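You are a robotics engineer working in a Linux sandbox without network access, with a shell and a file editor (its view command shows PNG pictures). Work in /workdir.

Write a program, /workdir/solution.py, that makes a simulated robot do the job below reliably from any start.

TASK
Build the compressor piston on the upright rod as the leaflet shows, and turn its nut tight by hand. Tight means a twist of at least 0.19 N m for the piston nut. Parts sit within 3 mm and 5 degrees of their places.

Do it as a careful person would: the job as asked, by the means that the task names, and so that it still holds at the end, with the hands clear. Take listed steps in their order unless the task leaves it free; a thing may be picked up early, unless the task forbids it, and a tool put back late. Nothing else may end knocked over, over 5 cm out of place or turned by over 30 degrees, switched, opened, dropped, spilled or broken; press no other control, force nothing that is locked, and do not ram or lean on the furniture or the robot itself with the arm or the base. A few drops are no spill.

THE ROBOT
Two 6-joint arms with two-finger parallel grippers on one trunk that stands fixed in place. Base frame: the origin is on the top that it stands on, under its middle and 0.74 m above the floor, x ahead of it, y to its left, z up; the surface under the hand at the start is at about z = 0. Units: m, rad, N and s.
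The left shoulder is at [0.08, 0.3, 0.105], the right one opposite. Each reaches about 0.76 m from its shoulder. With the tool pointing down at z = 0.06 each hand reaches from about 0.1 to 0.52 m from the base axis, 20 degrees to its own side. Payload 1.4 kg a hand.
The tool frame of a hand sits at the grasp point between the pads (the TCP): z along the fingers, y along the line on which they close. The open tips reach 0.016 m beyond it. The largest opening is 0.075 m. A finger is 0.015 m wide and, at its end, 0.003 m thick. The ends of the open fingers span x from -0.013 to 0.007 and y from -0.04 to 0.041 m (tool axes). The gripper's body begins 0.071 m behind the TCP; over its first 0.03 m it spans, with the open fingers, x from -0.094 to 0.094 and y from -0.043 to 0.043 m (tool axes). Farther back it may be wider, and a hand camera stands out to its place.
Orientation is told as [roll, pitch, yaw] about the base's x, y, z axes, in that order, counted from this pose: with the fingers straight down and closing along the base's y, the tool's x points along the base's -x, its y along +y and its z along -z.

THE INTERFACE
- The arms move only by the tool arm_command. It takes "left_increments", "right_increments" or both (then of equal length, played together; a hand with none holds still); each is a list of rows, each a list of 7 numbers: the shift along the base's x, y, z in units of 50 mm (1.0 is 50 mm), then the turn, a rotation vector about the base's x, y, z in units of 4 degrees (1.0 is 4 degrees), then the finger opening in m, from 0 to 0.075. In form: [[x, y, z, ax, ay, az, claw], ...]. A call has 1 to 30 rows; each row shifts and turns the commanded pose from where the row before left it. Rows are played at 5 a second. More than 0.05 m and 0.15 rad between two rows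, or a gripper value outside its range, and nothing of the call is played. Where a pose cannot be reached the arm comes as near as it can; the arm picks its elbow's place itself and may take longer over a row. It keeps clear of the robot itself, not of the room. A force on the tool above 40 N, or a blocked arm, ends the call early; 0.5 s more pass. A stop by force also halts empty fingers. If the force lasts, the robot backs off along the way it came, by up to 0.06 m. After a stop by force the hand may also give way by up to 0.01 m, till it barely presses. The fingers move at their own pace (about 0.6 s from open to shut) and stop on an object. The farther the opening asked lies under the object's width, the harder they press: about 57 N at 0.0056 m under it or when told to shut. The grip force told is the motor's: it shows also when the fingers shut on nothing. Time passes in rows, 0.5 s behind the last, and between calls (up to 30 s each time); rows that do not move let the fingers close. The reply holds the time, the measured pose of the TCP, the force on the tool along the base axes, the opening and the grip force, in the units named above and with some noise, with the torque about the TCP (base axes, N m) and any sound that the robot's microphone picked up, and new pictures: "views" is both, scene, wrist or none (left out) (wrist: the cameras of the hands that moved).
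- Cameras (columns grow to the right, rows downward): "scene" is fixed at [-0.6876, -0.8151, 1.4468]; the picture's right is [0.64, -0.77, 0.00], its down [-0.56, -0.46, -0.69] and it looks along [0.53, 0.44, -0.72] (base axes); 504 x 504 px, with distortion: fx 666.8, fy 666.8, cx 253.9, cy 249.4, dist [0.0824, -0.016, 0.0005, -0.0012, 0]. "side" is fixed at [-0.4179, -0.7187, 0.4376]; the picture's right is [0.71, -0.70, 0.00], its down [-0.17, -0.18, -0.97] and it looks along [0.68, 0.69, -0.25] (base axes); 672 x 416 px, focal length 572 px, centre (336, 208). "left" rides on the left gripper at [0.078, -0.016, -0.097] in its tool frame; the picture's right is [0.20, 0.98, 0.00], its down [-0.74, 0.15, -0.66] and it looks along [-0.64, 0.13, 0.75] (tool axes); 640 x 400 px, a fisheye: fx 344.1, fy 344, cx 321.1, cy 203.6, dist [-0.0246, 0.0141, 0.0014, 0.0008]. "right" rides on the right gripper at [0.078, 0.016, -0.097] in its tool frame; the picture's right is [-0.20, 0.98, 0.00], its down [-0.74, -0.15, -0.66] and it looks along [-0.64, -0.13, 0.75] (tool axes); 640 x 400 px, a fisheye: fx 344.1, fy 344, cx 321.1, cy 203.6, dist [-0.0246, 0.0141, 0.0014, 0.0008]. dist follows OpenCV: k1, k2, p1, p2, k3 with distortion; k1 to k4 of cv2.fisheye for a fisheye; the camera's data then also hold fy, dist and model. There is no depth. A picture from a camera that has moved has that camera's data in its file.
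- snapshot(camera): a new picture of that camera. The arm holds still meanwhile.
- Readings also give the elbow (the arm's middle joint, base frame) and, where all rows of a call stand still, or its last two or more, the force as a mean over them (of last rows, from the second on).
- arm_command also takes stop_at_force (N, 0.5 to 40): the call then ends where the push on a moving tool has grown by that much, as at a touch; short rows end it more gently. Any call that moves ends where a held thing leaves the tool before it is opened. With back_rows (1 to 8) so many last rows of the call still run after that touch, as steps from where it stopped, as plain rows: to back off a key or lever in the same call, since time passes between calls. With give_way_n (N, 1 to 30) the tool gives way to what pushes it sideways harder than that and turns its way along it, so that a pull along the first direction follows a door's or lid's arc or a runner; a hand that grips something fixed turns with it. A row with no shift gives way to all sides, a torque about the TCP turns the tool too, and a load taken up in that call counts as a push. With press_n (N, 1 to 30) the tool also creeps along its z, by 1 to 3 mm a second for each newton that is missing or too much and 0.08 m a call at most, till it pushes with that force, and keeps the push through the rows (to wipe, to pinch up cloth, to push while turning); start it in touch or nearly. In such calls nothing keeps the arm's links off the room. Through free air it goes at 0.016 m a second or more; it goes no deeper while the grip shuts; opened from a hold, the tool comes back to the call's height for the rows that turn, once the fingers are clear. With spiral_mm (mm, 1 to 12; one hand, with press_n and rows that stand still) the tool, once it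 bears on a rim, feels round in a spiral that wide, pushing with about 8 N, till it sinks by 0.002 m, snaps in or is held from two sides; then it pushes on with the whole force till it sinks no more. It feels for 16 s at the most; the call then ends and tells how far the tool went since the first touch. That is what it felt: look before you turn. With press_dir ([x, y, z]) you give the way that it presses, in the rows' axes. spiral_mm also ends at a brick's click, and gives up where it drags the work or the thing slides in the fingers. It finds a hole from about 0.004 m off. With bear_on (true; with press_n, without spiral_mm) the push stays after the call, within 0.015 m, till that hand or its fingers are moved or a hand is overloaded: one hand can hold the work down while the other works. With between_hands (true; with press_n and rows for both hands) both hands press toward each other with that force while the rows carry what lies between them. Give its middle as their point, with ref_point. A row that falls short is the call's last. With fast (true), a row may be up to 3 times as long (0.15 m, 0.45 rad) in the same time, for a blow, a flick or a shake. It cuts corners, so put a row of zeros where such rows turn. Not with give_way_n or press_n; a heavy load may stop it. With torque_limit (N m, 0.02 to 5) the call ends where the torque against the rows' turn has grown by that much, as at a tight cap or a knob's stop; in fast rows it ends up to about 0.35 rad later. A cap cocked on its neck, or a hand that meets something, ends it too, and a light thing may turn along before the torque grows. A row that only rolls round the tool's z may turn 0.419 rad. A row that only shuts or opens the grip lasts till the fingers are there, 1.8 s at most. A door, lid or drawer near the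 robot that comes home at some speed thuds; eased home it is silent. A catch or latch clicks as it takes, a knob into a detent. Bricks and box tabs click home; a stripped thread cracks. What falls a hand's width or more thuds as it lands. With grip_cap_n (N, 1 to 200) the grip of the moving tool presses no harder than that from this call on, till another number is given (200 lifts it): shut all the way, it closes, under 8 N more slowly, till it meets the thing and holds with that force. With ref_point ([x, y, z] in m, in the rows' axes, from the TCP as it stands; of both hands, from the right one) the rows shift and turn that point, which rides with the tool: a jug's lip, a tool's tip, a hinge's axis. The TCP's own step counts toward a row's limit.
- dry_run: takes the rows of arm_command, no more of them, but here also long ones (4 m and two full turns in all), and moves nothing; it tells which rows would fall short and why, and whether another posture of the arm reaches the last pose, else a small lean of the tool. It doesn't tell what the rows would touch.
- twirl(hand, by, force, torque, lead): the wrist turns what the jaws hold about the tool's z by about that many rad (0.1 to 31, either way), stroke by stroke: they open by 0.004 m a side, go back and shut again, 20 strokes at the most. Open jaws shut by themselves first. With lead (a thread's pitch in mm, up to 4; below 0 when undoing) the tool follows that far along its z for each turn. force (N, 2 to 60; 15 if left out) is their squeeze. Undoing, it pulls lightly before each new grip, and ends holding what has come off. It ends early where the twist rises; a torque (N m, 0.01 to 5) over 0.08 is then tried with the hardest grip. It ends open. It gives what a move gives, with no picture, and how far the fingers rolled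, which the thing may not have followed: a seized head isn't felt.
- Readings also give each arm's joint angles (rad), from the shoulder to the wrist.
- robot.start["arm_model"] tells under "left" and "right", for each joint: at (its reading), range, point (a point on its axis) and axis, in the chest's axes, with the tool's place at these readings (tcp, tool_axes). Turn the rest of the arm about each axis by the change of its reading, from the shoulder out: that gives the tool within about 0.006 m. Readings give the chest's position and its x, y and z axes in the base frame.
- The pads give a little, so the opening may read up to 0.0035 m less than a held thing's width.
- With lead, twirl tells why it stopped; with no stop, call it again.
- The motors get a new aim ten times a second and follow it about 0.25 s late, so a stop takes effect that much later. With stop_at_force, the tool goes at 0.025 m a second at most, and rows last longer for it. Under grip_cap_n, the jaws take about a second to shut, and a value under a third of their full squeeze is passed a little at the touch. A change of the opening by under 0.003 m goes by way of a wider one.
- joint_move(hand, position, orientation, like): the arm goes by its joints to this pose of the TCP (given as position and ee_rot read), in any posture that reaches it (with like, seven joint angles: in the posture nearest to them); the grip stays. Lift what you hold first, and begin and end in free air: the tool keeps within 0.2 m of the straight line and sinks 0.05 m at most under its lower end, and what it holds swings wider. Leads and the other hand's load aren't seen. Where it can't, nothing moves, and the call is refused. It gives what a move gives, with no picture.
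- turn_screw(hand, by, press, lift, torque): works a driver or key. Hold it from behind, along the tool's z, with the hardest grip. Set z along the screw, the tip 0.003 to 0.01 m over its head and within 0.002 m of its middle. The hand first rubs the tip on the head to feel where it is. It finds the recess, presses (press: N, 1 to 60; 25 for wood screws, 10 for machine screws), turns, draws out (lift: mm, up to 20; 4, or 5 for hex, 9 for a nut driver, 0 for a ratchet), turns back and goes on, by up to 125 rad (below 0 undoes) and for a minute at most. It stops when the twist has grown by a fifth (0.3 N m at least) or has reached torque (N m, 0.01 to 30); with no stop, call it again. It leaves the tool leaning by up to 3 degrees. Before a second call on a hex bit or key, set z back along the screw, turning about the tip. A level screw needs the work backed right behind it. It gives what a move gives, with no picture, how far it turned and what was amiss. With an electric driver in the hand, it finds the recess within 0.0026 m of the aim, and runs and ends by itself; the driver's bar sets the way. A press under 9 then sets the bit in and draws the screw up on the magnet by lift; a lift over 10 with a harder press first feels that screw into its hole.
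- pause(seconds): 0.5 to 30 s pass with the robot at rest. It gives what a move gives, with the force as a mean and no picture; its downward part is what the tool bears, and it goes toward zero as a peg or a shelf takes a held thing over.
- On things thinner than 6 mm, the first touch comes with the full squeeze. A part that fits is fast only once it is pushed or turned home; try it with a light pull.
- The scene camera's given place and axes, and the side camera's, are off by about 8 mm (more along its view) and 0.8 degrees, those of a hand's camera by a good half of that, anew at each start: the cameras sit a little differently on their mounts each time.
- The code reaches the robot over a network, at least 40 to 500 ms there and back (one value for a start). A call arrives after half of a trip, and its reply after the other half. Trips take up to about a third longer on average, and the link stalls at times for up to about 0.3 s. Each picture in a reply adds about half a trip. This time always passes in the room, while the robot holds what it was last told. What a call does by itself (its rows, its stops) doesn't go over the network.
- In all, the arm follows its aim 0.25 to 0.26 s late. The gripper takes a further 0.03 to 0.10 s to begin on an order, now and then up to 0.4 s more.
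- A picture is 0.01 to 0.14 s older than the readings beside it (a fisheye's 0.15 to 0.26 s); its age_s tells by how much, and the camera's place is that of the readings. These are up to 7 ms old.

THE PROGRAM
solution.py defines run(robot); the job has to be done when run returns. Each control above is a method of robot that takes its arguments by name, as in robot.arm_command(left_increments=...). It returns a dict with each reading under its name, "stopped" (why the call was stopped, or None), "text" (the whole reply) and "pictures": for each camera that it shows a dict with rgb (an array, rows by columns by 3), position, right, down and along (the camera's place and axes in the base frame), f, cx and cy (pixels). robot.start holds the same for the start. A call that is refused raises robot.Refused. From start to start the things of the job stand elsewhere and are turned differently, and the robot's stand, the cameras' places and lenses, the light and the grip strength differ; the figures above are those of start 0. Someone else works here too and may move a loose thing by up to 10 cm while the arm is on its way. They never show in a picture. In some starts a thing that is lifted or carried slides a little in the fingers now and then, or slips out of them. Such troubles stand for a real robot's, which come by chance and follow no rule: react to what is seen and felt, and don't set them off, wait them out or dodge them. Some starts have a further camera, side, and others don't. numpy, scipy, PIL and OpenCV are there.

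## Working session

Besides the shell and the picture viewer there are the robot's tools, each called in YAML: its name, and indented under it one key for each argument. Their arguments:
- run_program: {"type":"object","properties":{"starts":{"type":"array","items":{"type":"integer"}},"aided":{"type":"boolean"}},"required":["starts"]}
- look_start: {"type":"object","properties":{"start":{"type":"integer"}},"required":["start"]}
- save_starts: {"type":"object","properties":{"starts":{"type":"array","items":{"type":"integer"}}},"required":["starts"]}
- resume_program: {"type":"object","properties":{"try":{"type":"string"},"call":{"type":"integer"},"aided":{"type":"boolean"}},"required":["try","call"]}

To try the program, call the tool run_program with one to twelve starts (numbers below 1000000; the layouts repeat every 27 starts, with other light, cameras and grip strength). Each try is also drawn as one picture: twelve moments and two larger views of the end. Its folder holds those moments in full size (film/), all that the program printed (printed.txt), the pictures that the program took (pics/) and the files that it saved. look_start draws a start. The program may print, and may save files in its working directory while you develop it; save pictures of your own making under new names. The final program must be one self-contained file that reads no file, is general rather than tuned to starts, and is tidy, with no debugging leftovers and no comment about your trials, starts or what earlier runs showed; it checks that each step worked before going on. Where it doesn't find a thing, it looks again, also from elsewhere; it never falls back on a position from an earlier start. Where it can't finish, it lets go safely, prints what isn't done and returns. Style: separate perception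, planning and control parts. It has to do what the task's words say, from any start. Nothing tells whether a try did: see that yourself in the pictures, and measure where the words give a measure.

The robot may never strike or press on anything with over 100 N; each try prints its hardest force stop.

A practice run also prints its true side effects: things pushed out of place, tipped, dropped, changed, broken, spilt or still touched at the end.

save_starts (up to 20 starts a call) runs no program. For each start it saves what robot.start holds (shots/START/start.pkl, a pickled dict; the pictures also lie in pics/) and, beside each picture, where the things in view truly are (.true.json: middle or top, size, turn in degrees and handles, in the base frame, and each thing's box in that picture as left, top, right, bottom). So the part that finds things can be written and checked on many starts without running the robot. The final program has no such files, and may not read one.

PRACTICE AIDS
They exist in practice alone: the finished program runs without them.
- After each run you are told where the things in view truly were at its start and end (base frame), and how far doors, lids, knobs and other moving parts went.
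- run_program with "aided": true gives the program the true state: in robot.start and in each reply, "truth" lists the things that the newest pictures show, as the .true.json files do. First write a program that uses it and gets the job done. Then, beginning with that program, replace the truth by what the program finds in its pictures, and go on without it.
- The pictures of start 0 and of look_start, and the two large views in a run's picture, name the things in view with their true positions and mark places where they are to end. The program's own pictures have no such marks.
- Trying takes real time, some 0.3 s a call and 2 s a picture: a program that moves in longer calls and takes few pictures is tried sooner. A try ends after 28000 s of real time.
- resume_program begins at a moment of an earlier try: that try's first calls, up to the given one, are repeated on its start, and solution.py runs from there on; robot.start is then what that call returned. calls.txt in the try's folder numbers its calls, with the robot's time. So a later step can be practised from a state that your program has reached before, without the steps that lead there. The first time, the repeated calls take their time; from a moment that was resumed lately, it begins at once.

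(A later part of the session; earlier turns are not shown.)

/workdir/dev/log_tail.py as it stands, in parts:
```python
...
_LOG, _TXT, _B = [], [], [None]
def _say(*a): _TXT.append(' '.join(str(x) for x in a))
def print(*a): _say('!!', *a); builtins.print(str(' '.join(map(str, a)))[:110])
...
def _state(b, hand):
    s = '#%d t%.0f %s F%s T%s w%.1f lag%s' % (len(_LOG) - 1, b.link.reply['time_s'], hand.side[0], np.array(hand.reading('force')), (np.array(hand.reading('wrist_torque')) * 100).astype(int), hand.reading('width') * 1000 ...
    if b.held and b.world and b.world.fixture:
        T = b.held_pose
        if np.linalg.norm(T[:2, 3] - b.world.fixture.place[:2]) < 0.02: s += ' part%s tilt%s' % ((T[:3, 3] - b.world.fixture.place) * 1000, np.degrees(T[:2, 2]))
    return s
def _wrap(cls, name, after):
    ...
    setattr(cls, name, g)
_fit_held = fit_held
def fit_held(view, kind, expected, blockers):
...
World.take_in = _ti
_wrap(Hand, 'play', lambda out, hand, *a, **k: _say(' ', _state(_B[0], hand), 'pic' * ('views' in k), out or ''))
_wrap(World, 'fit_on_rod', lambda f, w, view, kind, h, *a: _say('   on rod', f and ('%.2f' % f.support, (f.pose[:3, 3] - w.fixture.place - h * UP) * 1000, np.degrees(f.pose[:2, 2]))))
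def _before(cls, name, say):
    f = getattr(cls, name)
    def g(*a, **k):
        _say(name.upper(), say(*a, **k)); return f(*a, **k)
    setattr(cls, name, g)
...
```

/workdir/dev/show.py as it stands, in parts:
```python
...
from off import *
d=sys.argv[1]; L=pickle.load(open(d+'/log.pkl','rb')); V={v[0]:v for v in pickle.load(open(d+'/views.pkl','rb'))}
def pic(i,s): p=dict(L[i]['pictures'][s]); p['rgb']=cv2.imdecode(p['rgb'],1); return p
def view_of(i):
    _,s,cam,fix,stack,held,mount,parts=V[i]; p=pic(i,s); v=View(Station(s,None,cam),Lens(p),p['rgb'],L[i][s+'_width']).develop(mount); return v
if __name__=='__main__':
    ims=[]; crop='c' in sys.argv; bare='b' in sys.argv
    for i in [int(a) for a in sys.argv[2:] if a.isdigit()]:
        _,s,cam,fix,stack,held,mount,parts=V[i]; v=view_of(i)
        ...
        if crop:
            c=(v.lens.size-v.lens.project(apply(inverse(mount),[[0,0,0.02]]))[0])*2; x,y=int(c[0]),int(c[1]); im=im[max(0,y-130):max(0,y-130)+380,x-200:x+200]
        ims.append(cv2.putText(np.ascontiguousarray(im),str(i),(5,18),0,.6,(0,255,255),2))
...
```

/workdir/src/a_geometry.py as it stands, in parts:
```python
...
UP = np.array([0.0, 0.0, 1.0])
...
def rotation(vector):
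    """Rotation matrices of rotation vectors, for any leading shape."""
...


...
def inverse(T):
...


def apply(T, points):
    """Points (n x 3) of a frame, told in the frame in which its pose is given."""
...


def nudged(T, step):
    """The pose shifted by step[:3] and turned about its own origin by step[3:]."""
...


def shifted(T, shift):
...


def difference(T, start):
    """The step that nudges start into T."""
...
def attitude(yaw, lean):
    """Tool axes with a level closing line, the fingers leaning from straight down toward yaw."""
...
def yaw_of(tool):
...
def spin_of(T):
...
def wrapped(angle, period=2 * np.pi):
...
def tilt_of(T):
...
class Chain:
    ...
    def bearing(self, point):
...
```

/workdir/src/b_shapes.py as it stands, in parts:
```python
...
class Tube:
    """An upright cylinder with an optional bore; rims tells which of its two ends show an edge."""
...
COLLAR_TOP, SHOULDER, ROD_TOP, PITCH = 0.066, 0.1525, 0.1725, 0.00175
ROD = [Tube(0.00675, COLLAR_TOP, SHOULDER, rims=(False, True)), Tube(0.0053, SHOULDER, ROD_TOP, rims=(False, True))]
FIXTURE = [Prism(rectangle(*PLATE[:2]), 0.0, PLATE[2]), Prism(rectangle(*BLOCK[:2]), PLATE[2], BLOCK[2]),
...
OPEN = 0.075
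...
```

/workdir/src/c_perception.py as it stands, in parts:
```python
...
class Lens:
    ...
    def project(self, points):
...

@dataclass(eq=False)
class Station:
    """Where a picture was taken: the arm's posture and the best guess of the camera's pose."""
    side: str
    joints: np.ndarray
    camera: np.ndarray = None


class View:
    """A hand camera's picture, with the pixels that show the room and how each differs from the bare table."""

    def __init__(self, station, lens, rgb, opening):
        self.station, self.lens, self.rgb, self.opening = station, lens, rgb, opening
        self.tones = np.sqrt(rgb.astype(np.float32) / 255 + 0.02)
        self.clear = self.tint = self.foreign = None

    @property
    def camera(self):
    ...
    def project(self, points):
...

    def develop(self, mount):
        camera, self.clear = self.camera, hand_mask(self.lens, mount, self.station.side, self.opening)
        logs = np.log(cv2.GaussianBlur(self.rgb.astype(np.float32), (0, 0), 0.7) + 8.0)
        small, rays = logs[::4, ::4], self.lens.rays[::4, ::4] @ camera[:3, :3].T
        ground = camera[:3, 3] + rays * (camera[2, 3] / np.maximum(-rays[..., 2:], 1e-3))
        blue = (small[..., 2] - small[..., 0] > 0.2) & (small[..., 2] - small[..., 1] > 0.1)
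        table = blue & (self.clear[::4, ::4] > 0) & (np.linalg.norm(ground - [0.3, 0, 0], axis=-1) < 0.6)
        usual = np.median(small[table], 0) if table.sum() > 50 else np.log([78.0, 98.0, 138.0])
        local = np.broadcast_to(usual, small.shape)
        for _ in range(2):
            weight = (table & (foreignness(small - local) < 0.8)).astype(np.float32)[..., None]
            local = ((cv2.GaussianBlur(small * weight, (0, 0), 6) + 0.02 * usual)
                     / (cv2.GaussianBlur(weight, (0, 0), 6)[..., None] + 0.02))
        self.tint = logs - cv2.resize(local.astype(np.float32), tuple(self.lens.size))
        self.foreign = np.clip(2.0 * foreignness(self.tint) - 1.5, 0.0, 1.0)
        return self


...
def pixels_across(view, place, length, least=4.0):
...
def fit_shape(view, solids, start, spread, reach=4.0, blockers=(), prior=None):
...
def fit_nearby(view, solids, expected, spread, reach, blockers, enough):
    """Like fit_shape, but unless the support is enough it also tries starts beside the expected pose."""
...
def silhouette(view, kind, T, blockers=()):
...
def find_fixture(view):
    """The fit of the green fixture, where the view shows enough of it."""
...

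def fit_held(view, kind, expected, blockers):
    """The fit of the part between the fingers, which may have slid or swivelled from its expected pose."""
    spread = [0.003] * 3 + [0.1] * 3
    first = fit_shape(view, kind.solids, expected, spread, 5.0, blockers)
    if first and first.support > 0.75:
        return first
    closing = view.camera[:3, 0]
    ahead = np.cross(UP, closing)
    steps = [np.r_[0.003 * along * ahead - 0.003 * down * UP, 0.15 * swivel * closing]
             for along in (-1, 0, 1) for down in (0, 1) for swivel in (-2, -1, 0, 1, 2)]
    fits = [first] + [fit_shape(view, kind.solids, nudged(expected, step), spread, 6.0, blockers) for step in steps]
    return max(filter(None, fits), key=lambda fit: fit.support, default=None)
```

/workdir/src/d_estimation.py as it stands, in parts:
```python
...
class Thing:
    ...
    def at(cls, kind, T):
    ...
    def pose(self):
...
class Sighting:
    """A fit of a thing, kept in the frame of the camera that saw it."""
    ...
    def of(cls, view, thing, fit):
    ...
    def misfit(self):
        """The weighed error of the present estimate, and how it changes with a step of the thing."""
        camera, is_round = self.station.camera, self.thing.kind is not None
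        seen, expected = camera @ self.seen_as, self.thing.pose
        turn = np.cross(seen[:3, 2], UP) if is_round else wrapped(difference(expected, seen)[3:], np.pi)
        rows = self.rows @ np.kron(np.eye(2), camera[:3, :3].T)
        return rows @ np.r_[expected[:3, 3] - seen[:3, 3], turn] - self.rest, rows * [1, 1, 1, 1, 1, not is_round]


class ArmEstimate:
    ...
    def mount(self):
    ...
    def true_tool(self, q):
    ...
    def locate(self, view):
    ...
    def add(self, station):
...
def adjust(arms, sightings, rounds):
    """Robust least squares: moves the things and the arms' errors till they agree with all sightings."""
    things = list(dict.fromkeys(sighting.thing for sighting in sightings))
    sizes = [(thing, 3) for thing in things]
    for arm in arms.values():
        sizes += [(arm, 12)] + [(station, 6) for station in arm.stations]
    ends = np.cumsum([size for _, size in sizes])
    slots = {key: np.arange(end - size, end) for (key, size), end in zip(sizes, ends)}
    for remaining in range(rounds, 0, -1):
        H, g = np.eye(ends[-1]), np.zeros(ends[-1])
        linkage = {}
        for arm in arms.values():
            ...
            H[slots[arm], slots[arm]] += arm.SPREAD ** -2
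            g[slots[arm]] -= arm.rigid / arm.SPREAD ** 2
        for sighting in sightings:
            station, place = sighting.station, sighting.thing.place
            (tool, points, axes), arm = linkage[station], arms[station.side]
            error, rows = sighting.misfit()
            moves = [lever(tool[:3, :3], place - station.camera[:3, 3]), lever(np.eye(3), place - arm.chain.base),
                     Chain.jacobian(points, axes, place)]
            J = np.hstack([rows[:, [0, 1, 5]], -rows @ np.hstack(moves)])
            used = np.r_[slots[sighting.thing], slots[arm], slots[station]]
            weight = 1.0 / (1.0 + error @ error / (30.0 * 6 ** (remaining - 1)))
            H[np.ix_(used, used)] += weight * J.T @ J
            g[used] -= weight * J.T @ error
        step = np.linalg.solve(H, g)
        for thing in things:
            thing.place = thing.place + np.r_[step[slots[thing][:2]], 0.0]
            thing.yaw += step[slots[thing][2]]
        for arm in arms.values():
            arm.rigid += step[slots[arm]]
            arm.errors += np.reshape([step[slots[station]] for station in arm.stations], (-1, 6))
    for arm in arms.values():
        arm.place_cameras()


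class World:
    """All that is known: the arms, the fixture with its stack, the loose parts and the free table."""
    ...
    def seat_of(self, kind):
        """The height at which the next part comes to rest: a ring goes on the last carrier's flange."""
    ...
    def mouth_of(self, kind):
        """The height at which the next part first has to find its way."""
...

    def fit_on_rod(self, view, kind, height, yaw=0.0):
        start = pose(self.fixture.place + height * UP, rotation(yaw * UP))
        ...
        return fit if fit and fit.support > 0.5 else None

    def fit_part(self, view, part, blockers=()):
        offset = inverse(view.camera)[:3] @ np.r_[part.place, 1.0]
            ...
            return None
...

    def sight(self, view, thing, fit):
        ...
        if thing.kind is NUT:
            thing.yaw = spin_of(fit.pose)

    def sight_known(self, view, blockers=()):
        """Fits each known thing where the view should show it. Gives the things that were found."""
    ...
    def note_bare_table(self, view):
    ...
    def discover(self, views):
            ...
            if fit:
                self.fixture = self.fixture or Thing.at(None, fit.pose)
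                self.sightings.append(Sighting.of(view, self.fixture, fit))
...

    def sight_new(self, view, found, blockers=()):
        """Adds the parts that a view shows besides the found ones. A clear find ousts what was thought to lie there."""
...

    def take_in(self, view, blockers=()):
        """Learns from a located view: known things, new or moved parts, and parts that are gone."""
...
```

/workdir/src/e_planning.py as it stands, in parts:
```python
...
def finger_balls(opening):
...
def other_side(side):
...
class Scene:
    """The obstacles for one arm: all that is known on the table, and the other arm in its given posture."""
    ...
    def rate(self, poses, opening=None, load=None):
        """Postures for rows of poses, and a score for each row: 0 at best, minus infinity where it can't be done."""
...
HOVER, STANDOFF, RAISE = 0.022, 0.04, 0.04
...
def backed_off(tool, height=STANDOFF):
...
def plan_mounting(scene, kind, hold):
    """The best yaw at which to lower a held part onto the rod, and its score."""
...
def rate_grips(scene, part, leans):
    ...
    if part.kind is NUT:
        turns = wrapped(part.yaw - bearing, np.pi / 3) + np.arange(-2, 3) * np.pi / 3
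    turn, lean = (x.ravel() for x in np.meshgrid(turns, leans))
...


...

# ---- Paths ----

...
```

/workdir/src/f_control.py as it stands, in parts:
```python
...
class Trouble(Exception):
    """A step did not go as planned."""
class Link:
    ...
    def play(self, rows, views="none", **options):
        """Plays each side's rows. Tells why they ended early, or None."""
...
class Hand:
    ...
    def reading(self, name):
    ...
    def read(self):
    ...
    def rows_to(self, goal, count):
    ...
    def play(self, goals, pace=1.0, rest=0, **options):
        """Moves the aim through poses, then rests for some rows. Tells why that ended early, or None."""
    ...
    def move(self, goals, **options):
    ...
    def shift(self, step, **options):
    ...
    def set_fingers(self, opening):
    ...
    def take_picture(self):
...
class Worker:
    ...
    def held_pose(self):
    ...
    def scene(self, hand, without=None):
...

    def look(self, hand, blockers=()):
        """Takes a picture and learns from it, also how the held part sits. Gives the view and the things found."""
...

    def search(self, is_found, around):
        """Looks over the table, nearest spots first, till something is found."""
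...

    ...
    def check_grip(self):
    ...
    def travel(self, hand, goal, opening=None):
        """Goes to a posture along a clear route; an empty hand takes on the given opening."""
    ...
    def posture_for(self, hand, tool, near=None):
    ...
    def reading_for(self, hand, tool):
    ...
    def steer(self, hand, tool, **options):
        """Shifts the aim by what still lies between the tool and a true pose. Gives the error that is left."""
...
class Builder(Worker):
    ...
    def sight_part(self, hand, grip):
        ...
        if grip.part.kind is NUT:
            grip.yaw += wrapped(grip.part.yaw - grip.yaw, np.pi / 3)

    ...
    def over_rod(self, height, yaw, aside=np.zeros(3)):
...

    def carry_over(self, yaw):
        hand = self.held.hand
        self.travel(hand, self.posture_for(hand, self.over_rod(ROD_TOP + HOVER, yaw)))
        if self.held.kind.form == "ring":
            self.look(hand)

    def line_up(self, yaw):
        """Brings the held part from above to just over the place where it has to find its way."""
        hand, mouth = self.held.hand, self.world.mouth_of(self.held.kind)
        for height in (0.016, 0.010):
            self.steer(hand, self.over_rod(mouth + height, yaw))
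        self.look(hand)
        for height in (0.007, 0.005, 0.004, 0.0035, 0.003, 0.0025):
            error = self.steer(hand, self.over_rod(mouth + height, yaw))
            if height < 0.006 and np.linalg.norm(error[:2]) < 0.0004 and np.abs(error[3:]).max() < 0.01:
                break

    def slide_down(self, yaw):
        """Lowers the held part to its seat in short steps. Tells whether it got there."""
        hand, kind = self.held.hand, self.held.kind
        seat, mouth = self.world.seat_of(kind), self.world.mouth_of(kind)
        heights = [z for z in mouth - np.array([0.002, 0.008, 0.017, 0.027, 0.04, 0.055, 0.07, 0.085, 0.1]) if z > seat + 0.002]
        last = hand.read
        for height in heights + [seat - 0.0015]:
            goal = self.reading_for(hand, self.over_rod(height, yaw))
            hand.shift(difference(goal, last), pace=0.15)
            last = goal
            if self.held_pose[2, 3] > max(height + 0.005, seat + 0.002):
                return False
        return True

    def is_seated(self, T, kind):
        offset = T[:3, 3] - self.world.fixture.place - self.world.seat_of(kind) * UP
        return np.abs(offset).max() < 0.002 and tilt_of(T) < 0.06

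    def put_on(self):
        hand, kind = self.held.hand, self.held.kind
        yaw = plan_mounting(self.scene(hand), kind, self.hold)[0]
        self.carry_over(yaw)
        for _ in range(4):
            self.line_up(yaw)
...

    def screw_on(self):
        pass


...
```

View /workdir/dev/t.png

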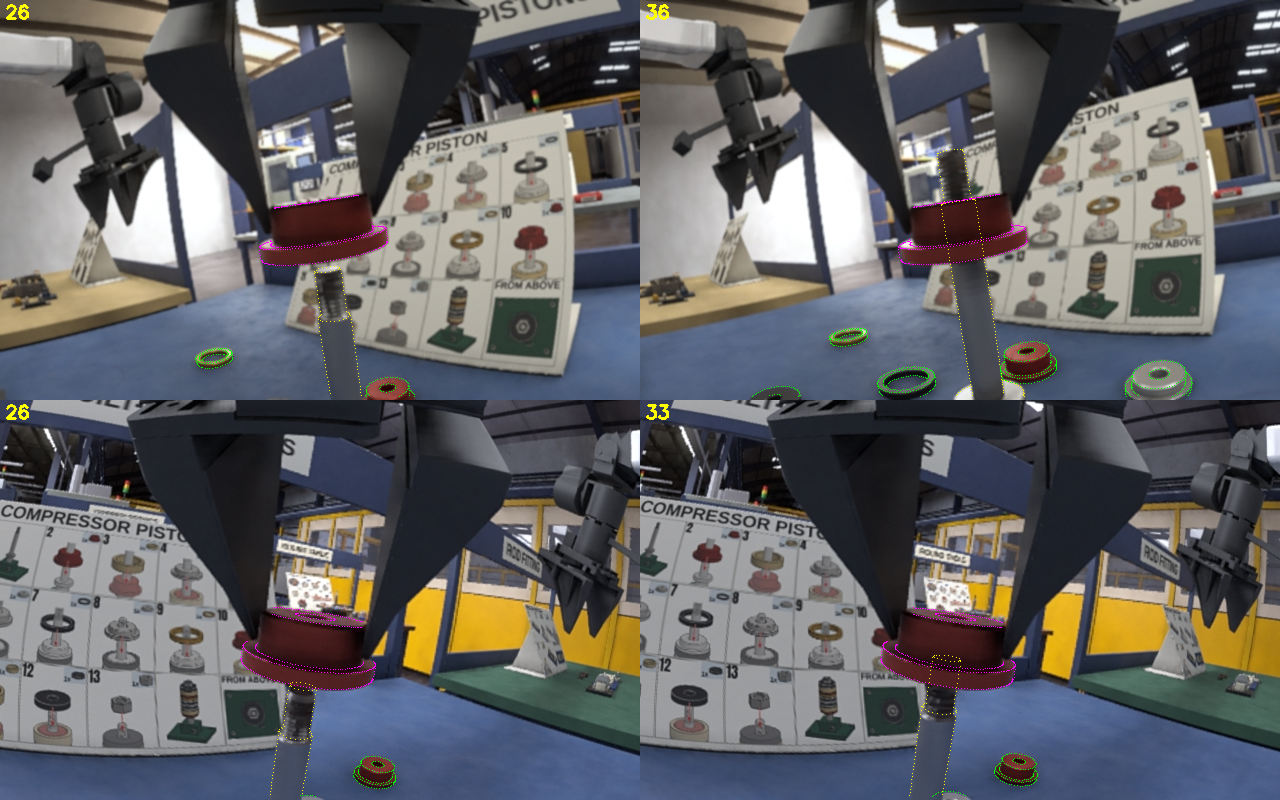

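```bash
cd /workdir && python - <<'E'
p='/workdir/src/d_estimation.py'; s=open(p).read()
old=s[s.index('@dataclass(eq=False)\nclass Thing:'):s.index('@dataclass(eq=False)\nclass Sighting:')]
new='''@dataclass(eq=False)
class Thing:
    """A part or the fixture (kind None). Free lists the ways in which its pose is unknown."""
    kind: Kind
    pose: np.ndarray
    free: tuple = (0, 1, 2, 3, 4)

    @classmethod
    def on_table(cls, kind, T):
        return cls(kind, pose(T[:3, 3] * [1, 1, 0], rotation(spin_of(T) * UP)), (0, 1, 5))

    @property
    def place(self):
        return self.pose[:3, 3]


'''
s=s.replace(old,new).replace('Thing.at(','Thing.on_table(')
s=s.replace("turn = np.cross(seen[:3, 2], UP) if is_round","turn = np.cross(seen[:3, 2], expected[:3, 2]) if is_round")
s=s.replace("sizes = [(thing, 3) for thing in things]","sizes = [(thing, len(thing.free)) for thing in things]")
s=s.replace("rows[:, [0, 1, 5]]","rows[:, sighting.thing.free]")
s=s.replace('''            thing.place = thing.place + np.r_[step[slots[thing][:2]], 0.0]
            thing.yaw += step[slots[thing][2]]
''','''            thing.pose = nudged(thing.pose, np.eye(6)[:, thing.free] @ step[slots[thing]])
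''')
s=s.replace("            thing.yaw = spin_of(fit.pose)\n","            thing.pose = nudged(thing.pose, np.r_[0, 0, 0, (spin_of(fit.pose) - spin_of(thing.pose)) * UP])\n")
old=s[s.index('    def fit_on_rod('):s.index('    def fit_part(')]
s=s.replace(old,'')
old=s[s.index('    def take_in('):]
new='''    def orient(self, view, blockers=()):
        """Refines an arm's errors by the known things in a located view. Gives the things that were found."""
        self.arms[view.station.side].add(view.station)
        found = self.sight_known(view, blockers)
        adjust(self.arms, self.sightings, 2)
        return found

    def take_in(self, view, blockers=()):
        """Learns all from a located view: known things, new or moved parts, and parts that are gone."""
        fit = None if self.fixture else find_fixture(view)
        self.fixture = Thing.on_table(None, fit.pose) if fit else self.fixture
        found = self.orient(view, blockers)
        fresh = self.sight_new(view, found, blockers)
        if fresh:
            adjust(self.arms, self.sightings, 2)
        self.parts = [part for part in self.parts if part in found + fresh
                      or silhouette(view, part.kind, part.pose, self.blockers(view, part) + list(blockers)).inside > 0.2]
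        self.note_bare_table(view)
        return found + fresh

    def triangulate(self, views, kind, expected):
        """The pose of a part on or over the rod, from views taken at one moment; None if none shows it."""
        part = Thing(kind, expected)
        sightings = []
        for view in views:
            before = view.camera
            fit = fit_aloft(view, kind, part.pose, self.blockers(view))
            if fit:
                sightings.append(Sighting.of(view, part, fit))
            self.orient(view, [(kind.solids, fit.pose if fit else part.pose)])
            if fit and len(sightings) == 1:
                part.pose = view.camera @ inverse(before) @ fit.pose
        if not sightings:
            return None
        self.sightings += sightings
        adjust(self.arms, self.sightings, 2)
        return part.pose
'''
s=s.replace(old,new)
open(p,'w').write(s)

p='/workdir/src/c_perception.py'; s=open(p).read()
old=s[s.index('def fit_held('):]
new='''def fit_aloft(view, kind, expected, blockers):
    """The fit of a part in the fingers or on the rod, which may have slid or swivelled from its expected pose."""
    spread, reach = [0.003] * 3 + [0.1] * 3, pixels_across(view, expected[:3, 3], 0.002)
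    fits = [fit_nearby(view, kind.solids, expected, spread, reach, blockers, 0.7)]
    if not fits[0] or fits[0].support < 0.65:
        swivels = [np.r_[0, 0, 0, angle * view.camera[:3, axis]] for angle in (-0.3, -0.15, 0.15, 0.3) for axis in (0, 2)]
        fits += [fit_shape(view, kind.solids, nudged(expected, step), spread, 1.5 * reach, blockers) for step in swivels]
    return max((fit for fit in fits if fit and fit.support > 0.5 and fit.seen > 0.2), key=lambda fit: fit.support, default=None)
'''
s=s.replace(old,new)
s=s.replace('''    def develop(self, mount):''','''    def cover(self, points):
        """Leaves out the pixels that a convex thing with these corners takes up."""
        hull = cv2.convexHull(np.round(self.project(points)).astype(np.int32))
        cv2.fillConvexPoly(self.clear, hull, 0.0)
        cv2.polylines(self.clear, [hull], True, 0.0, 7)

    def develop(self, mount):''')
open(p,'w').write(s)

p='/workdir/src/b_shapes.py'; s=open(p).read()
s=s.replace("ROD = [Tube(0.00675, COLLAR_TOP, SHOULDER, rims=(False, True)), Tube(0.0053, SHOULDER, ROD_TOP, rims=(False, True))]","ROD = [Tube(0.00675, COLLAR_TOP, SHOULDER, rims=(False, False)), Tube(0.0053, SHOULDER, ROD_TOP, rims=(False, False))]")
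open(p,'w').write(s)

p='/workdir/src/e_planning.py'; s=open(p).read()
s=s.replace("wrapped(part.yaw - bearing, np.pi / 3)","wrapped(spin_of(part.pose) - bearing, np.pi / 3)")
s=s.replace('''# ---- Paths ----''','''def plan_watch(world, side, busy_postures):
    """The posture from which an arm's camera sees the rod from the side while the other arm works there."""
    arm, rod = world.arms[side], world.fixture.place
    turn, lean, distance = (x.ravel() for x in np.meshgrid(np.linspace(-0.9, 0.9, 13), [0.3, 0.45, 0.6], [0.23, 0.26, 0.3, 0.34]))
    yaw = arm.chain.bearing(rod) + turn
    axes = attitude(yaw, lean)
    tool = pose(rod + 0.115 * UP - distance[:, None] * (axes @ arm.mount[:3, 2]) - axes @ arm.mount[:3, 3], axes)
    rated = [Scene(world, side, busy).rate(tool[:, None], OPEN) for busy in busy_postures]
    across = np.abs(np.cos(yaw - yaw_of(world.arms[other_side(side)].true_tool(busy_postures[0]))))
    score = np.min([score for _, score in rated], 0) - 1.5 * across ** 2 - 0.2 * np.abs(turn) - 6 * distance - np.abs(lean - 0.5)
    return rated[0][0][score.argmax(), 0] if score.max() > -np.inf else None


# ---- Paths ----''')
open(p,'w').write(s)

p='/workdir/src/f_control.py'; s=open(p).read()
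old=s[s.index('    def look(self, hand'):s.index('    def search(')]
new='''    def look(self, hand):
        """Takes a picture and learns from it, also how the held part sits. Gives the view and the things found."""
        view, blockers = self.arm(hand).locate(hand.take_picture()), []
        if self.held and self.held.hand is hand:
            fit = fit_aloft(view, self.held.kind, view.camera @ self.held.seen_as, self.world.blockers(view))
            if fit:
                self.held.seen_as = inverse(view.camera) @ fit.pose
            blockers = [(self.held.kind.solids, view.camera @ self.held.seen_as)]
        return view, self.world.take_in(view, blockers)

    def look_from_two_sides(self, hand, kind, expected):
        """The pose of a part at the rod, seen by the working hand's camera and by the other's, or None."""
        watcher = self.hands[other_side(hand.side)]
        why = self.link.play({each.side: each.rows_to(each.aim, 1) for each in (hand, watcher)}, views="wrist")
        if why:
            raise Trouble(f"the arms did not hold still: {why}")
        own, side = (self.arm(each).locate(each.view()) for each in (hand, watcher))
        fingers, tool = finger_balls(hand.reading("width"))[:, :3], self.tool(hand)
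        side.cover(apply(tool, fingers[fingers[:, 1] * (inverse(tool) @ side.camera)[1, 3] > 0]))
        found = self.world.triangulate([own, side], kind, expected)
        if self.held and found is not None:
            self.held.seen_as = inverse(own.camera) @ found
        return found

'''
s=s.replace(old,new)
s=s.replace("grip.yaw += wrapped(grip.part.yaw - grip.yaw, np.pi / 3)","grip.yaw += wrapped(spin_of(grip.part.pose) - grip.yaw, np.pi / 3)")
old=s[s.index('    def carry_over('):s.index('    def screw_on(')]
new='''    def carry_over(self, yaw):
        """Brings the held part over the rod, and the other hand's camera to its side."""
        hand, watcher = self.held.hand, self.hands[other_side(self.held.hand.side)]
        postures = [self.posture_for(hand, self.over_rod(z, yaw)) for z in (ROD_TOP + HOVER, self.world.seat_of(self.held.kind))]
        self.travel(hand, postures[0])
        watching = plan_watch(self.world, watcher.side, postures)
        if watching is not None:
            self.travel(watcher, watching, OPEN)

    def locate_held(self):
        self.check_grip()
        return self.look_from_two_sides(self.held.hand, self.held.kind, self.held_pose)

    def line_up(self, yaw):
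        """Brings the held part from above to just over the place where it has to find its way."""
        hand, mouth = self.held.hand, self.world.mouth_of(self.held.kind)
        for height in (0.016, 0.009):
            self.steer(hand, self.over_rod(mouth + height, yaw))
        self.locate_held()
        for height in (0.006, 0.004, 0.003, 0.0025, 0.002, 0.002, 0.002):
            error = self.steer(hand, self.over_rod(mouth + height, yaw))
            if height < 0.005 and np.linalg.norm(error[:2]) < 0.0005 and np.abs(error[3:]).max() < 0.01:
                break

    def slide_down(self, yaw):
        """Lowers the held part to its seat in short steps. Tells whether it got there."""
        hand, kind = self.held.hand, self.held.kind
        seat, mouth = self.world.seat_of(kind), self.world.mouth_of(kind)
        heights = [z for z in mouth - np.array([0.002, 0.008, 0.017, 0.027, 0.04, 0.055, 0.07, 0.085, 0.1]) if z > seat + 0.002]
        last = hand.read
        for height in heights + [seat - 0.0015]:
            goal = self.reading_for(hand, self.over_rod(height, yaw))
            hand.shift(difference(goal, last), pace=0.15)
            last = goal
            if self.held_pose[2, 3] > max(height + 0.005, seat + 0.003):
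                return False
        return True

    def is_seated(self, T, kind):
        return T is not None and tilt_of(T) < 0.06 and np.abs(
            T[:3, 3] - self.world.fixture.place - self.world.seat_of(kind) * UP).max() < 0.002

    def put_on(self):
        hand, kind = self.held.hand, self.held.kind
        yaw = plan_mounting(self.scene(hand), kind, self.hold)[0]
        self.carry_over(yaw)
        if kind.form == "ring":
            self.locate_held()
        for _ in range(4):
            self.line_up(yaw)
            self.slide_down(yaw)
            if self.is_seated(self.locate_held(), kind):
                break
            print(f"{kind.name}: it did not go home, so it is lifted and lined up anew")
            self.steer(hand, self.over_rod(self.world.mouth_of(kind) + 0.022, yaw))
        else:
            raise Trouble("it does not go onto the rod")
        self.let_go(OPEN)
        seat = self.world.seat_of(kind)
        if not self.is_seated(self.look_from_two_sides(hand, kind, shifted(self.world.fixture.pose, seat * UP)), kind):
            raise Trouble("it does not sit in its place")
        self.world.stack.append((kind, seat))

    def let_go(self, opening):
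        hand, self.held = self.held.hand, None
        hand.set_fingers(opening)
        hand.move([backed_off(hand.aim, 0.02), backed_off(hand.aim, 0.05)], pace=0.5)

'''
s=s.replace(old,new)
open(p,'w').write(s)

p='/workdir/dev/log_tail.py'; s=open(p).read()
old=s[s.index('_fit_held = fit_held'):s.index("_wrap(Hand, 'play'")]
new='''_fit_aloft = fit_aloft
def fit_aloft(view, kind, expected, blockers):
    f = _fit_aloft(view, kind, expected, blockers)
    if f: _say('   aloft %s sup %.2f seen %.2f moved' % (view.station.side[0], f.support, f.seen), (f.pose[:3, 3] - expected[:3, 3]) * 1000, np.degrees(f.pose[:2, 2] - expected[:2, 2]))
    else: _say('   aloft None', view.station.side[0])
    return f
def _keep(w, view, part=None):
    if w.fixture is not None: _B.append((len(_LOG) - 1, view.station.side, view.camera.copy(), w.fixture.pose, [(k.name, z) for k, z in w.stack], part, w.arms[view.station.side].mount, [(p.kind.name, p.pose) for p in w.parts]))
def _truth(kind, T):
    ts = [t for t in _LOG[-1].get('truth', []) if t['name'] == kind.name]
    t = min(ts, key=lambda t: np.linalg.norm(t['centre'] - T[:3, 3]), default=None)
    return t and 'TRUE %s tilt %s' % ((np.array(t['centre']) - kind.height / 2 * UP) * 1000, t['tilt'])
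_take_in = World.take_in
def _ti(w, view, blockers=()):
    before, n = view.camera.copy(), list(w.parts); out = _take_in(w, view, blockers); held = _B[0].held
    ref = before[:3, 3] + 0.125 * before[:3, 2]
    _say('   view found', len(out), 'fix' * (w.fixture in out), 'shift', (apply(view.camera @ inverse(before), [ref])[0] - ref) * 1000,
         *['NEW %s %s' % (p.kind.name, p.place[:2] * 1000) for p in w.parts if p not in n], *['GONE %s %s' % (p.kind.name, p.place[:2] * 1000) for p in n if p not in w.parts])
    _keep(w, view, held and (held.kind.name, held.seen_as.copy()))
    return out
World.take_in = _ti
def _tri(T, w, views, kind, expected):
    for v in views: _keep(w, v, (kind.name, inverse(v.camera) @ (expected if T is None else T)))
    if T is not None: _say('   #%d TRI' % (len(_LOG) - 1), (T[:3, 3] - w.fixture.place) * 1000, np.degrees(T[:2, 2]), 'moved', (T[:3, 3] - expected[:3, 3]) * 1000, 'chi', np.array([(s.misfit()[0] ** 2).sum() for s in w.sightings if s.station in [v.station for v in views] and s.thing not in w.parts]), _truth(kind, T))
_wrap(World, 'triangulate', _tri)
'''
s=s.replace(old,new)
old=s[s.index("_wrap(World, 'fit_on_rod'"):s.index("def _before")]
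s=s.replace(old,'')
s=s.replace("s = '#%d t%.0f %s F%s T%s w%.1f lag%s' % (len(_LOG) - 1, b.link.reply['time_s'], hand.side[0], np.array(hand.reading('force')), (np.array(hand.reading('wrist_torque')) * 100).astype(int), hand.reading('width') * 1000, difference(hand.read, hand.aim) * 1000)",
 "s = '#%d t%.0f %s F%s Tz%.2f w%.1f lag%s' % (len(_LOG) - 1, b.link.reply['time_s'], hand.side[0], np.round(hand.reading('force')).astype(int), hand.reading('wrist_torque')[2], hand.reading('width') * 1000, np.round(difference(hand.read, hand.aim) * 1000).astype(int))")
s=s.replace("if b.held and b.world and b.world.fixture:","if b.held and b.held.hand is hand and b.world.fixture:")
open(p,'w').write(s)
p='/workdir/dev/show.py'; s=open(p).read()
s=s.replace("V={v[0]:v for v in","V={'%d%s'%(v[0],v[1][0]):v for v in").replace("def view_of(i):\n    _,s,cam,fix,stack,held,mount,parts=V[i]; p=pic(i,s)","def view_of(key):\n    i,s,cam,fix,stack,held,mount,parts=V[key]; p=pic(i,s)")
s=s.replace("for i in [int(a) for a in sys.argv[2:] if a.isdigit()]:","for i in [k for a in sys.argv[2:] for k in V if k==a or k[:-1]==a]:")
s=s.replace("c=(v.lens.size-v.lens.project(apply(inverse(mount),[[0,0,0.02]]))[0])*2; x,y=int(c[0]),int(c[1]); im=im[max(0,y-130):max(0,y-130)+380,x-200:x+200]",
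 "c=(v.lens.size-v.lens.project(held[1][:3,3] if held else apply(inverse(mount),[[0,0,0.02]])[0]))*2; x,y=int(np.clip(c[0],190,1090)),int(np.clip(c[1],130,500)); im=im[y-130:y+170,x-190:x+190]")
open(p,'w').write(s)
E
python dev/build.py dev/log_tail.py; python -c "import solution"
```

```text
(no output)
```

run_program:
  starts: [0,2]
  aided: true

```text
start 0: the program ran to its end; ended at 106 s after 47 calls; force stops 0; side effects: none; picture: runs/010_start0/film.png
truly, at the start (base frame, m): tall carrier middle [0.418, 0.012, 0.01], turned -158.0 degrees; rider band middle [0.256, -0.178, 0.007], turned 163.0 degrees; short carrier middle [0.2, -0.024, 0.007], turned -172.0 degrees; sealing ring middle [0.168, 0.098, 0.004], turned 91.0 degrees; short carrier middle [0.406, -0.105, 0.007], turned 146.0 degrees; sealing ring middle [0.349, 0.096, 0.004], turned -121.0 degrees; short carrier middle [0.408, -0.235, 0.007], turned -79.0 degrees; breaker ring middle [0.394, 0.267, 0.004], turned -23.0 degrees; tall carrier middle [0.44, -0.346, 0.01], turned -171.0 degrees; rider band middle [0.089, -0.103, 0.007], turned 33.0 degrees; end plate middle [0.244, 0.16, 0.005], turned 91.0 degrees; piston nut middle [0.225, -0.311, 0.007], turned 5.0 degrees; leaflet middle [0.61, 0.054, 0.133], turned -97.0 degrees
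truly, at the end (base frame, m): tall carrier middle [0.418, 0.012, 0.01], turned -158.0 degrees; rider band middle [0.256, -0.178, 0.007], turned 163.0 degrees; short carrier middle [0.2, -0.024, 0.007], turned -172.0 degrees; sealing ring middle [0.168, 0.098, 0.004], turned 91.0 degrees; short carrier middle [0.406, -0.105, 0.007], turned 146.0 degrees; sealing ring middle [0.349, 0.096, 0.004], turned -121.0 degrees; short carrier middle [0.408, -0.235, 0.007], turned -79.0 degrees; breaker ring middle [0.394, 0.267, 0.004], turned -23.0 degrees; tall carrier middle [0.285, -0.05, 0.076], turned -117.0 degrees; rider band middle [0.089, -0.103, 0.007], turned 33.0 degrees; end plate middle [0.244, 0.16, 0.005], turned 91.0 degrees; piston nut middle [0.225, -0.311, 0.007], turned 5.0 degrees; leaflet middle [0.61, 0.054, 0.133], turned -97.0 degrees
rider band: the right arm's move ended early: right hand out of reach, approached as far as the arm can: row 1
Not done: the right arm's move ended early: right hand out of reach, approached as far as the arm can: row 1 (
built 1 sim 106 real 136 cpu 67 calls 48

start 2: the program ran to its end; ended at 188 s after 107 calls; force stops 0; side effects: none; picture: runs/010_start2/film.png
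truly, at the start (base frame, m): tall carrier middle [0.489, 0.119, 0.01], turned 143.0 degrees; rider band middle [0.212, 0.135, 0.007], turned -143.0 degrees; short carrier middle [0.184, -0.056, 0.007], turned -25.0 degrees; sealing ring middle [0.214, 0.236, 0.004], turned 97.0 degrees; short carrier middle [0.332, 0.374, 0.007], turned 29.0 degrees; sealing ring middle [0.297, -0.164, 0.004], turned -175.0 degrees; short carrier middle [0.432, -0.049, 0.007], turned 85.0 degrees; breaker ring middle [0.527, 0.363, 0.004], turned -78.0 degrees; tall carrier middle [0.461, -0.161, 0.01], turned 120.0 degrees; rider band middle [0.429, 0.229, 0.007], turned 145.0 degrees; end plate middle [0.303, 0.272, 0.005], turned -13.0 degrees; piston nut middle [0.342, -0.07, 0.007], turned 73.0 degrees; leaflet middle [0.666, 0.097, 0.133], turned -92.0 degrees
truly, at the end (base frame, m): tall carrier middle [0.335, 0.05, 0.076], turned 122.0 degrees; rider band middle [0.336, 0.05, 0.079], turned -162.0 degrees; short carrier middle [0.147, -0.116, 0.007], turned -23.0 degrees; sealing ring middle [0.214, 0.236, 0.004], turned 97.0 degrees; short carrier middle [0.332, 0.374, 0.007], turned 29.0 degrees; sealing ring middle [0.297, -0.164, 0.004], turned -175.0 degrees; short carrier middle [0.432, -0.049, 0.007], turned 85.0 degrees; breaker ring middle [0.527, 0.363, 0.004], turned -78.0 degrees; tall carrier middle [0.461, -0.161, 0.01], turned 120.0 degrees; rider band middle [0.429, 0.229, 0.007], turned 145.0 degrees; end plate middle [0.303, 0.272, 0.005], turned -13.0 degrees; piston nut middle [0.342, -0.07, 0.007], turned 73.0 degrees
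rider band: it did not go home, so it is lifted and lined up anew
rider band: it did not go home, so it is lifted and lined up anew
short carrier: it is no longer where it was
Not done: it is no longer where it was
built 2 sim 188 real 212 cpu 78 calls 108
```

```bash
cd /workdir && grep -E "TRI|aloft|PICK|!!" runs/010_start0/dev.txt | cut -c1-220; echo; sed -n '/PICK rider/,$p' runs/010_start2/dev.txt | sed -n '/CARRY/,$p' | cut -c1-180 | head -64
```

```text
PICK tall carrier right at [ 443.4 -343.8] lean 0.84 yaw -0.11 score -1.1
   aloft r sup 0.92 seen 0.85 moved [-1.   0.8 -0. ] [ 1.7 -0.6]
   aloft r sup 0.84 seen 0.86 moved [-1.3  0.6 -0.3] [0.5 0.2]
   aloft l sup 0.98 seen 0.25 moved [ 1.8 -2.4  0.2] [-1.9 -0.2]
   #27 TRI [ -0.1  -0.7 179.8] [-0.2  0.2] moved [-0.  -0.3 -1.4] chi [ 2.2  7.   6.3 29.4] TRUE [285. -51. 180.] tilt 1
   aloft r sup 0.86 seen 0.77 moved [0.7 0.4 0.1] [-0.1 -0.3]
   aloft l sup 0.73 seen 0.67 moved [ 1.5 -1.7 -0.7] [-0.5  0.3]
   #40 TRI [-0.2  0.1 66.6] [-0.2 -0.8] moved [-0.5  0.2  0.6] chi [5.3 7.4 2.5 3.2] TRUE [285. -50.  67.] tilt 1
   aloft r sup 0.80 seen 0.94 moved [-0.8 -1.4  0.9] [0.5 1.1]
   aloft l sup 0.83 seen 0.91 moved [ 2.4 -0.9 -2.1] [-1.1  0.8]
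   #43 TRI [ 0.1 -0.1 66.4] [0.2 1.5] moved [ 0.  -0.4  0.4] chi [ 4.6  6.4  8.2 11.7] TRUE [285. -50.  66.] tilt 0
PICK rider band right at [ 259.2 -177.8] lean 0.78 yaw 0.35 score -1.4
!! rider band: the right arm's move ended early: right hand out of reach, approached as far as the arm can: row 1 (row 1: the arm would meet the robot's body; short by 0.011 m and 0.0 rad)
!! Not done: the right arm's move ended early: right hand out of reach, approached as far as the arm can: row 1 (row 1: the arm would meet the robot's body; short by 0.011 m and 0.0 rad)

CARRY_OVER 
  #63 t126 r F[1 1 0] Tz-0.06 w50.5 lag[ -1   0  -3 -11   4   0] part[ -1.2  -0.6 191.3] tilt[0.2 0.6]  
  #64 t129 l F[ 1 -1  0] Tz0.00 w74.5 lag[ 1  1  0  1 -1 -1]  
   aloft r sup 0.96 seen 0.80 moved [ 0.  -0.1  0.1] [ 0.2 -0.3]
   aloft l sup 0.94 seen 0.74 moved [-0.6  0.8 -0.4] [-2.1  1.1]
   #65 TRI [ -0.2  -0.4 190.9] [0.  0.5] moved [ 1.6  0.3 -1.7] chi [ 8.6  1.3  9.5 25.8] TRUE [335.  51. 191.] tilt 1
LINE_UP 
  #66 t132 r F[0 0 1] Tz-0.03 w50.5 lag[-1  0  3 -7 -2  0] part[  0.6   0.3 106.6] tilt[-0.3 -0.1]  
  #67 t133 r F[0 0 1] Tz-0.03 w50.5 lag[-1  0  3 -6 -3  3] part[-0.4  0.3 95.3] tilt[-0.  -0.1]  
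   aloft r sup 0.93 seen 0.72 moved [-0.3 -0.1 -0.1] [ 0.5 -0.2]
   aloft l sup 0.92 seen 0.46 moved [ 1.9  2.7 -0.2] [-1.4 -0.6]
   #68 TRI [ 0.   2.4 95.1] [-0.1 -0.7] moved [ 0.3  1.8 -0.2] chi [16.6  4.5 21.3  6.6] TRUE [335.  52.  95.] tilt 1
  #69 t136 r F[0 0 0] Tz0.01 w50.5 lag[-1  1  3  3 -5  3] part[ 0.   1.2 92.2] tilt[ 0.  -0.5]  
  #70 t137 r F[0 1 0] Tz-0.06 w50.5 lag[-1  1  2  5  0  3] part[-0.6  0.1 89.3] tilt[ 0.3 -0.1]  
  #71 t138 r F[0 0 0] Tz0.00 w50.5 lag[-2  0  1 -3  6  1] part[-0.5 -1.5 87. ] tilt[0.3 0.5]  
  #72 t139 r F[2 2 0] Tz0.04 w50.5 lag[-1  0  0 -3  5 -2] part[ 0.9  0.1 87.9] tilt[-0. -0.]  
  #73 t140 r F[-1 -1  0] Tz-0.01 w50.5 lag[ 0  0  0 -3  5 -4] part[ 0.5  0.4 87.6] tilt[-0. -0.]  
  #74 t141 r F[0 1 1] Tz0.00 w50.5 lag[-1  1  0 -3  4 -4] part[-0.4  1.  88. ] tilt[-0. -0.]  
  #75 t141 r F[0 0 0] Tz-0.01 w50.5 lag[-1  1 -2 -5  6 -5] part[ 0.2 -0.7 86.6] tilt[0.1 0.1]  
SLIDE_DOWN 
  #76 t142 r F[2 1 2] Tz-0.02 w50.5 lag[-1  0  0 -5  6 -3] part[ 0.1 -0.4 86. ] tilt[ 0. -0.]  
  #77 t143 r F[-1  1  0] Tz0.00 w50.5 lag[-1  0  1  0  2 -1] part[ 0.1 -0.6 80.8] tilt[-0.2 -0.3]  
  #78 t144 r F[ 0 -1  0] Tz-0.02 w50.5 lag[-1  0  2  0  1 -2] part[ 0.1 -0.8 74.6] tilt[-0.3 -0.3]  
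   aloft r sup 0.87 seen 0.73 moved [-1.  -0.8 -0.1] [0.9 0.2]
   aloft l sup 0.91 seen 0.42 moved [-2.2  2.6  1.9] [-0.6 -0.5]
   #79 TRI [-0.5 -0.8 74.7] [ 0.5 -0.5] moved [-0.7 -0.   0.1] chi [ 5.7  3.7  8.  15.4] TRUE [335.  49.  75.] tilt 1
!! rider band: it did not go home, so it is lifted and lined up anew
  #80 t148 r F[-1 -1 -1] Tz-0.04 w50.5 lag[-1 -1 -4 -8 11  0] part[ -0.8  -1.  101.2] tilt[0.6 0.5]  
LINE_UP 
  #81 t149 r F[1 0 0] Tz-0.01 w50.5 lag[ 1  0 -2 -3 10  0] part[  2.    1.1 104.7] tilt[-0.1 -0.2]  
  #82 t150 r F[0 0 1] Tz0.04 w50.5 lag[ 0 -1  1 -5  7 -2] part[-0.7 -1.2 97.3] tilt[-0.2  0.1]  
   aloft r sup 0.93 seen 0.72 moved [-1.9 -2.   0.5] [0.2 0.5]
   aloft l sup 0.83 seen 0.44 moved [ 2.9  1.8 -0.2] [-1.9 -0.6]
   #83 TRI [ 0.9 -2.  97.3] [-0.6  0.2] moved [ 1.6 -0.8 -0. ] chi [11.9  3.5 26.3 12.1] TRUE [336.  48.  97.] tilt 1
  #84 t154 r F[0 0 0] Tz0.02 w50.5 lag[ 0 -1  2 -5  3  0] part[ 0.2  0.  93.5] tilt[-0.2 -0. ]  
  #85 t154 r F[2 1 1] Tz-0.02 w50.5 lag[ 0 -1  2 -3 -3  2] part[-0.2  0.5 90.4] tilt[-0.3 -0.1]  
  #86 t155 r F[-1  0 -1] Tz0.02 w50.5 lag[-1 -1 -1 -7  3  3] part[-1.2 -0.6 85.2] tilt[0.3 0.3]  
  #87 t156 r F[0 0 0] Tz0.01 w50.5 lag[-1 -2 -3 -9  5  2] part[ 0.1 -0.4 86.6] tilt[0.1 0.1]  
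SLIDE_DOWN 
  #88 t157 r F[ 2  1 -1] Tz0.02 w50.5 lag[-1  0  0 -6  3  3] part[ 0.1  1.4 86.9] tilt[-0.1 -0.2]  
  #89 t158 r F[-1 -1  3] Tz0.00 w50.5 lag[ 0  0  5  2 -3  3] part[ 1.2  1.8 86.1] tilt[-0.5 -0.6]  
   aloft r sup 0.96 seen 0.71 moved [-1.7 -2.2  0.2] [0.3 0.6]
   aloft l sup 0.94 seen 0.45 moved [0.7 3.5 0.3] [-1.3 -1.3]
   #90 TRI [ 0.8  2.  86.3] [-0.8 -0.5] moved [-0.5  0.1  0.1] chi [ 2.1  4.  23.1 12.4] TRUE [336.  52.  86.] tilt 1
!! rider band: it did not go home, so it is lifted and lined up anew
  #91 t162 r F[ 0 -1 -2] Tz-0.04 w50.5 lag[ -2  -2  -5 -13   7   5] part[-2.2 -2.6 97.6] tilt[0.5 0.8]  
LINE_UP 
  #92 t163 r F[ 1  0 -1] Tz0.05 w50.5 lag[ -3  -2  -5 -17   9   5] part[ -0.5   0.5 102.1] tilt[0.2 0.3]  
  #93 t164 r F[ 0  1 -1] Tz-0.02 w50.5 lag[-1  0 -1 -9  3  4] part[ 1.3  2.2 99.8] tilt[-0.3 -0.5]  
   aloft r sup 0.95 seen 0.71 moved [-1.7 -2.8  0.3] [0.5 0.7]
   aloft l sup 0.78 seen 0.48 moved [1.7 3.3 0.1] [-1.3 -1. ]
   #94 TRI [ 1.1  2.3 99.6] [-0.4 -0.3] moved [-0.3  0.1 -0.2] chi [20.4  6.4 33.5 13.2] TRUE [336.  53. 100.] tilt 1
  #95 t167 r F[-1 -1 -2] Tz0.02 w50.5 lag[-2  0 -1 -8 -1  5] part[-0.3  0.1 91.8] tilt[-0.2 -0.1]  
  #96 t168 r F[ 0  0 -1] Tz-0.04 w50.5 lag[ 0 -1  1 -1  0  2] part[ 2.  -1.1 91.8] tilt[ 0.1 -0.4]  
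  #97 t169 r F[-1 -2  0] Tz0.01 w50.5 lag[ 1 -1  1  0 -1  3] part[ 0.2  0.3 89.2] tilt[-0.1 -0. ]  
SLIDE_DOWN 
  #98 t170 r F[1 0 0] Tz-0.02 w50.5 lag[1 0 2 0 0 4] part[-0.1  0.2 85.1] tilt[ 0.1 -0. ]  
  #99 t171 r F[ 1 -1  0] Tz0.01 w50.5 lag[ 0  0  5  4 -2  7] part[-0.4  0.7 82.2] tilt[-0.  -0.2]  
  #100 t172 r F[0 0 1] Tz0.04 w50.5 lag[ 0  0  3  2 -1  6] part[-0.3  1.  72.2] tilt[ 0.1 -0.1]  
   aloft r sup 0.91 seen 0.72 moved [-1.4 -1.2  1. ] [-0.4 -1.1]
   aloft l sup 0.93 seen 0.42 moved [ 2.1  1.3 -1.1] [ 0.  -0.1]
   #101 TRI [ 0.4  0.5 72.8] [-0.4 -1.4] moved [ 0.8 -0.5  0.6] chi [ 1.4  4.8 15.1  5.2] TRUE [336.  50.  72.] tilt 1
LET_GO 
  #102 t176 r F[ 1 -1  1] Tz0.01 w75.0 lag[ 0 -1  1  3  0  0]  
```

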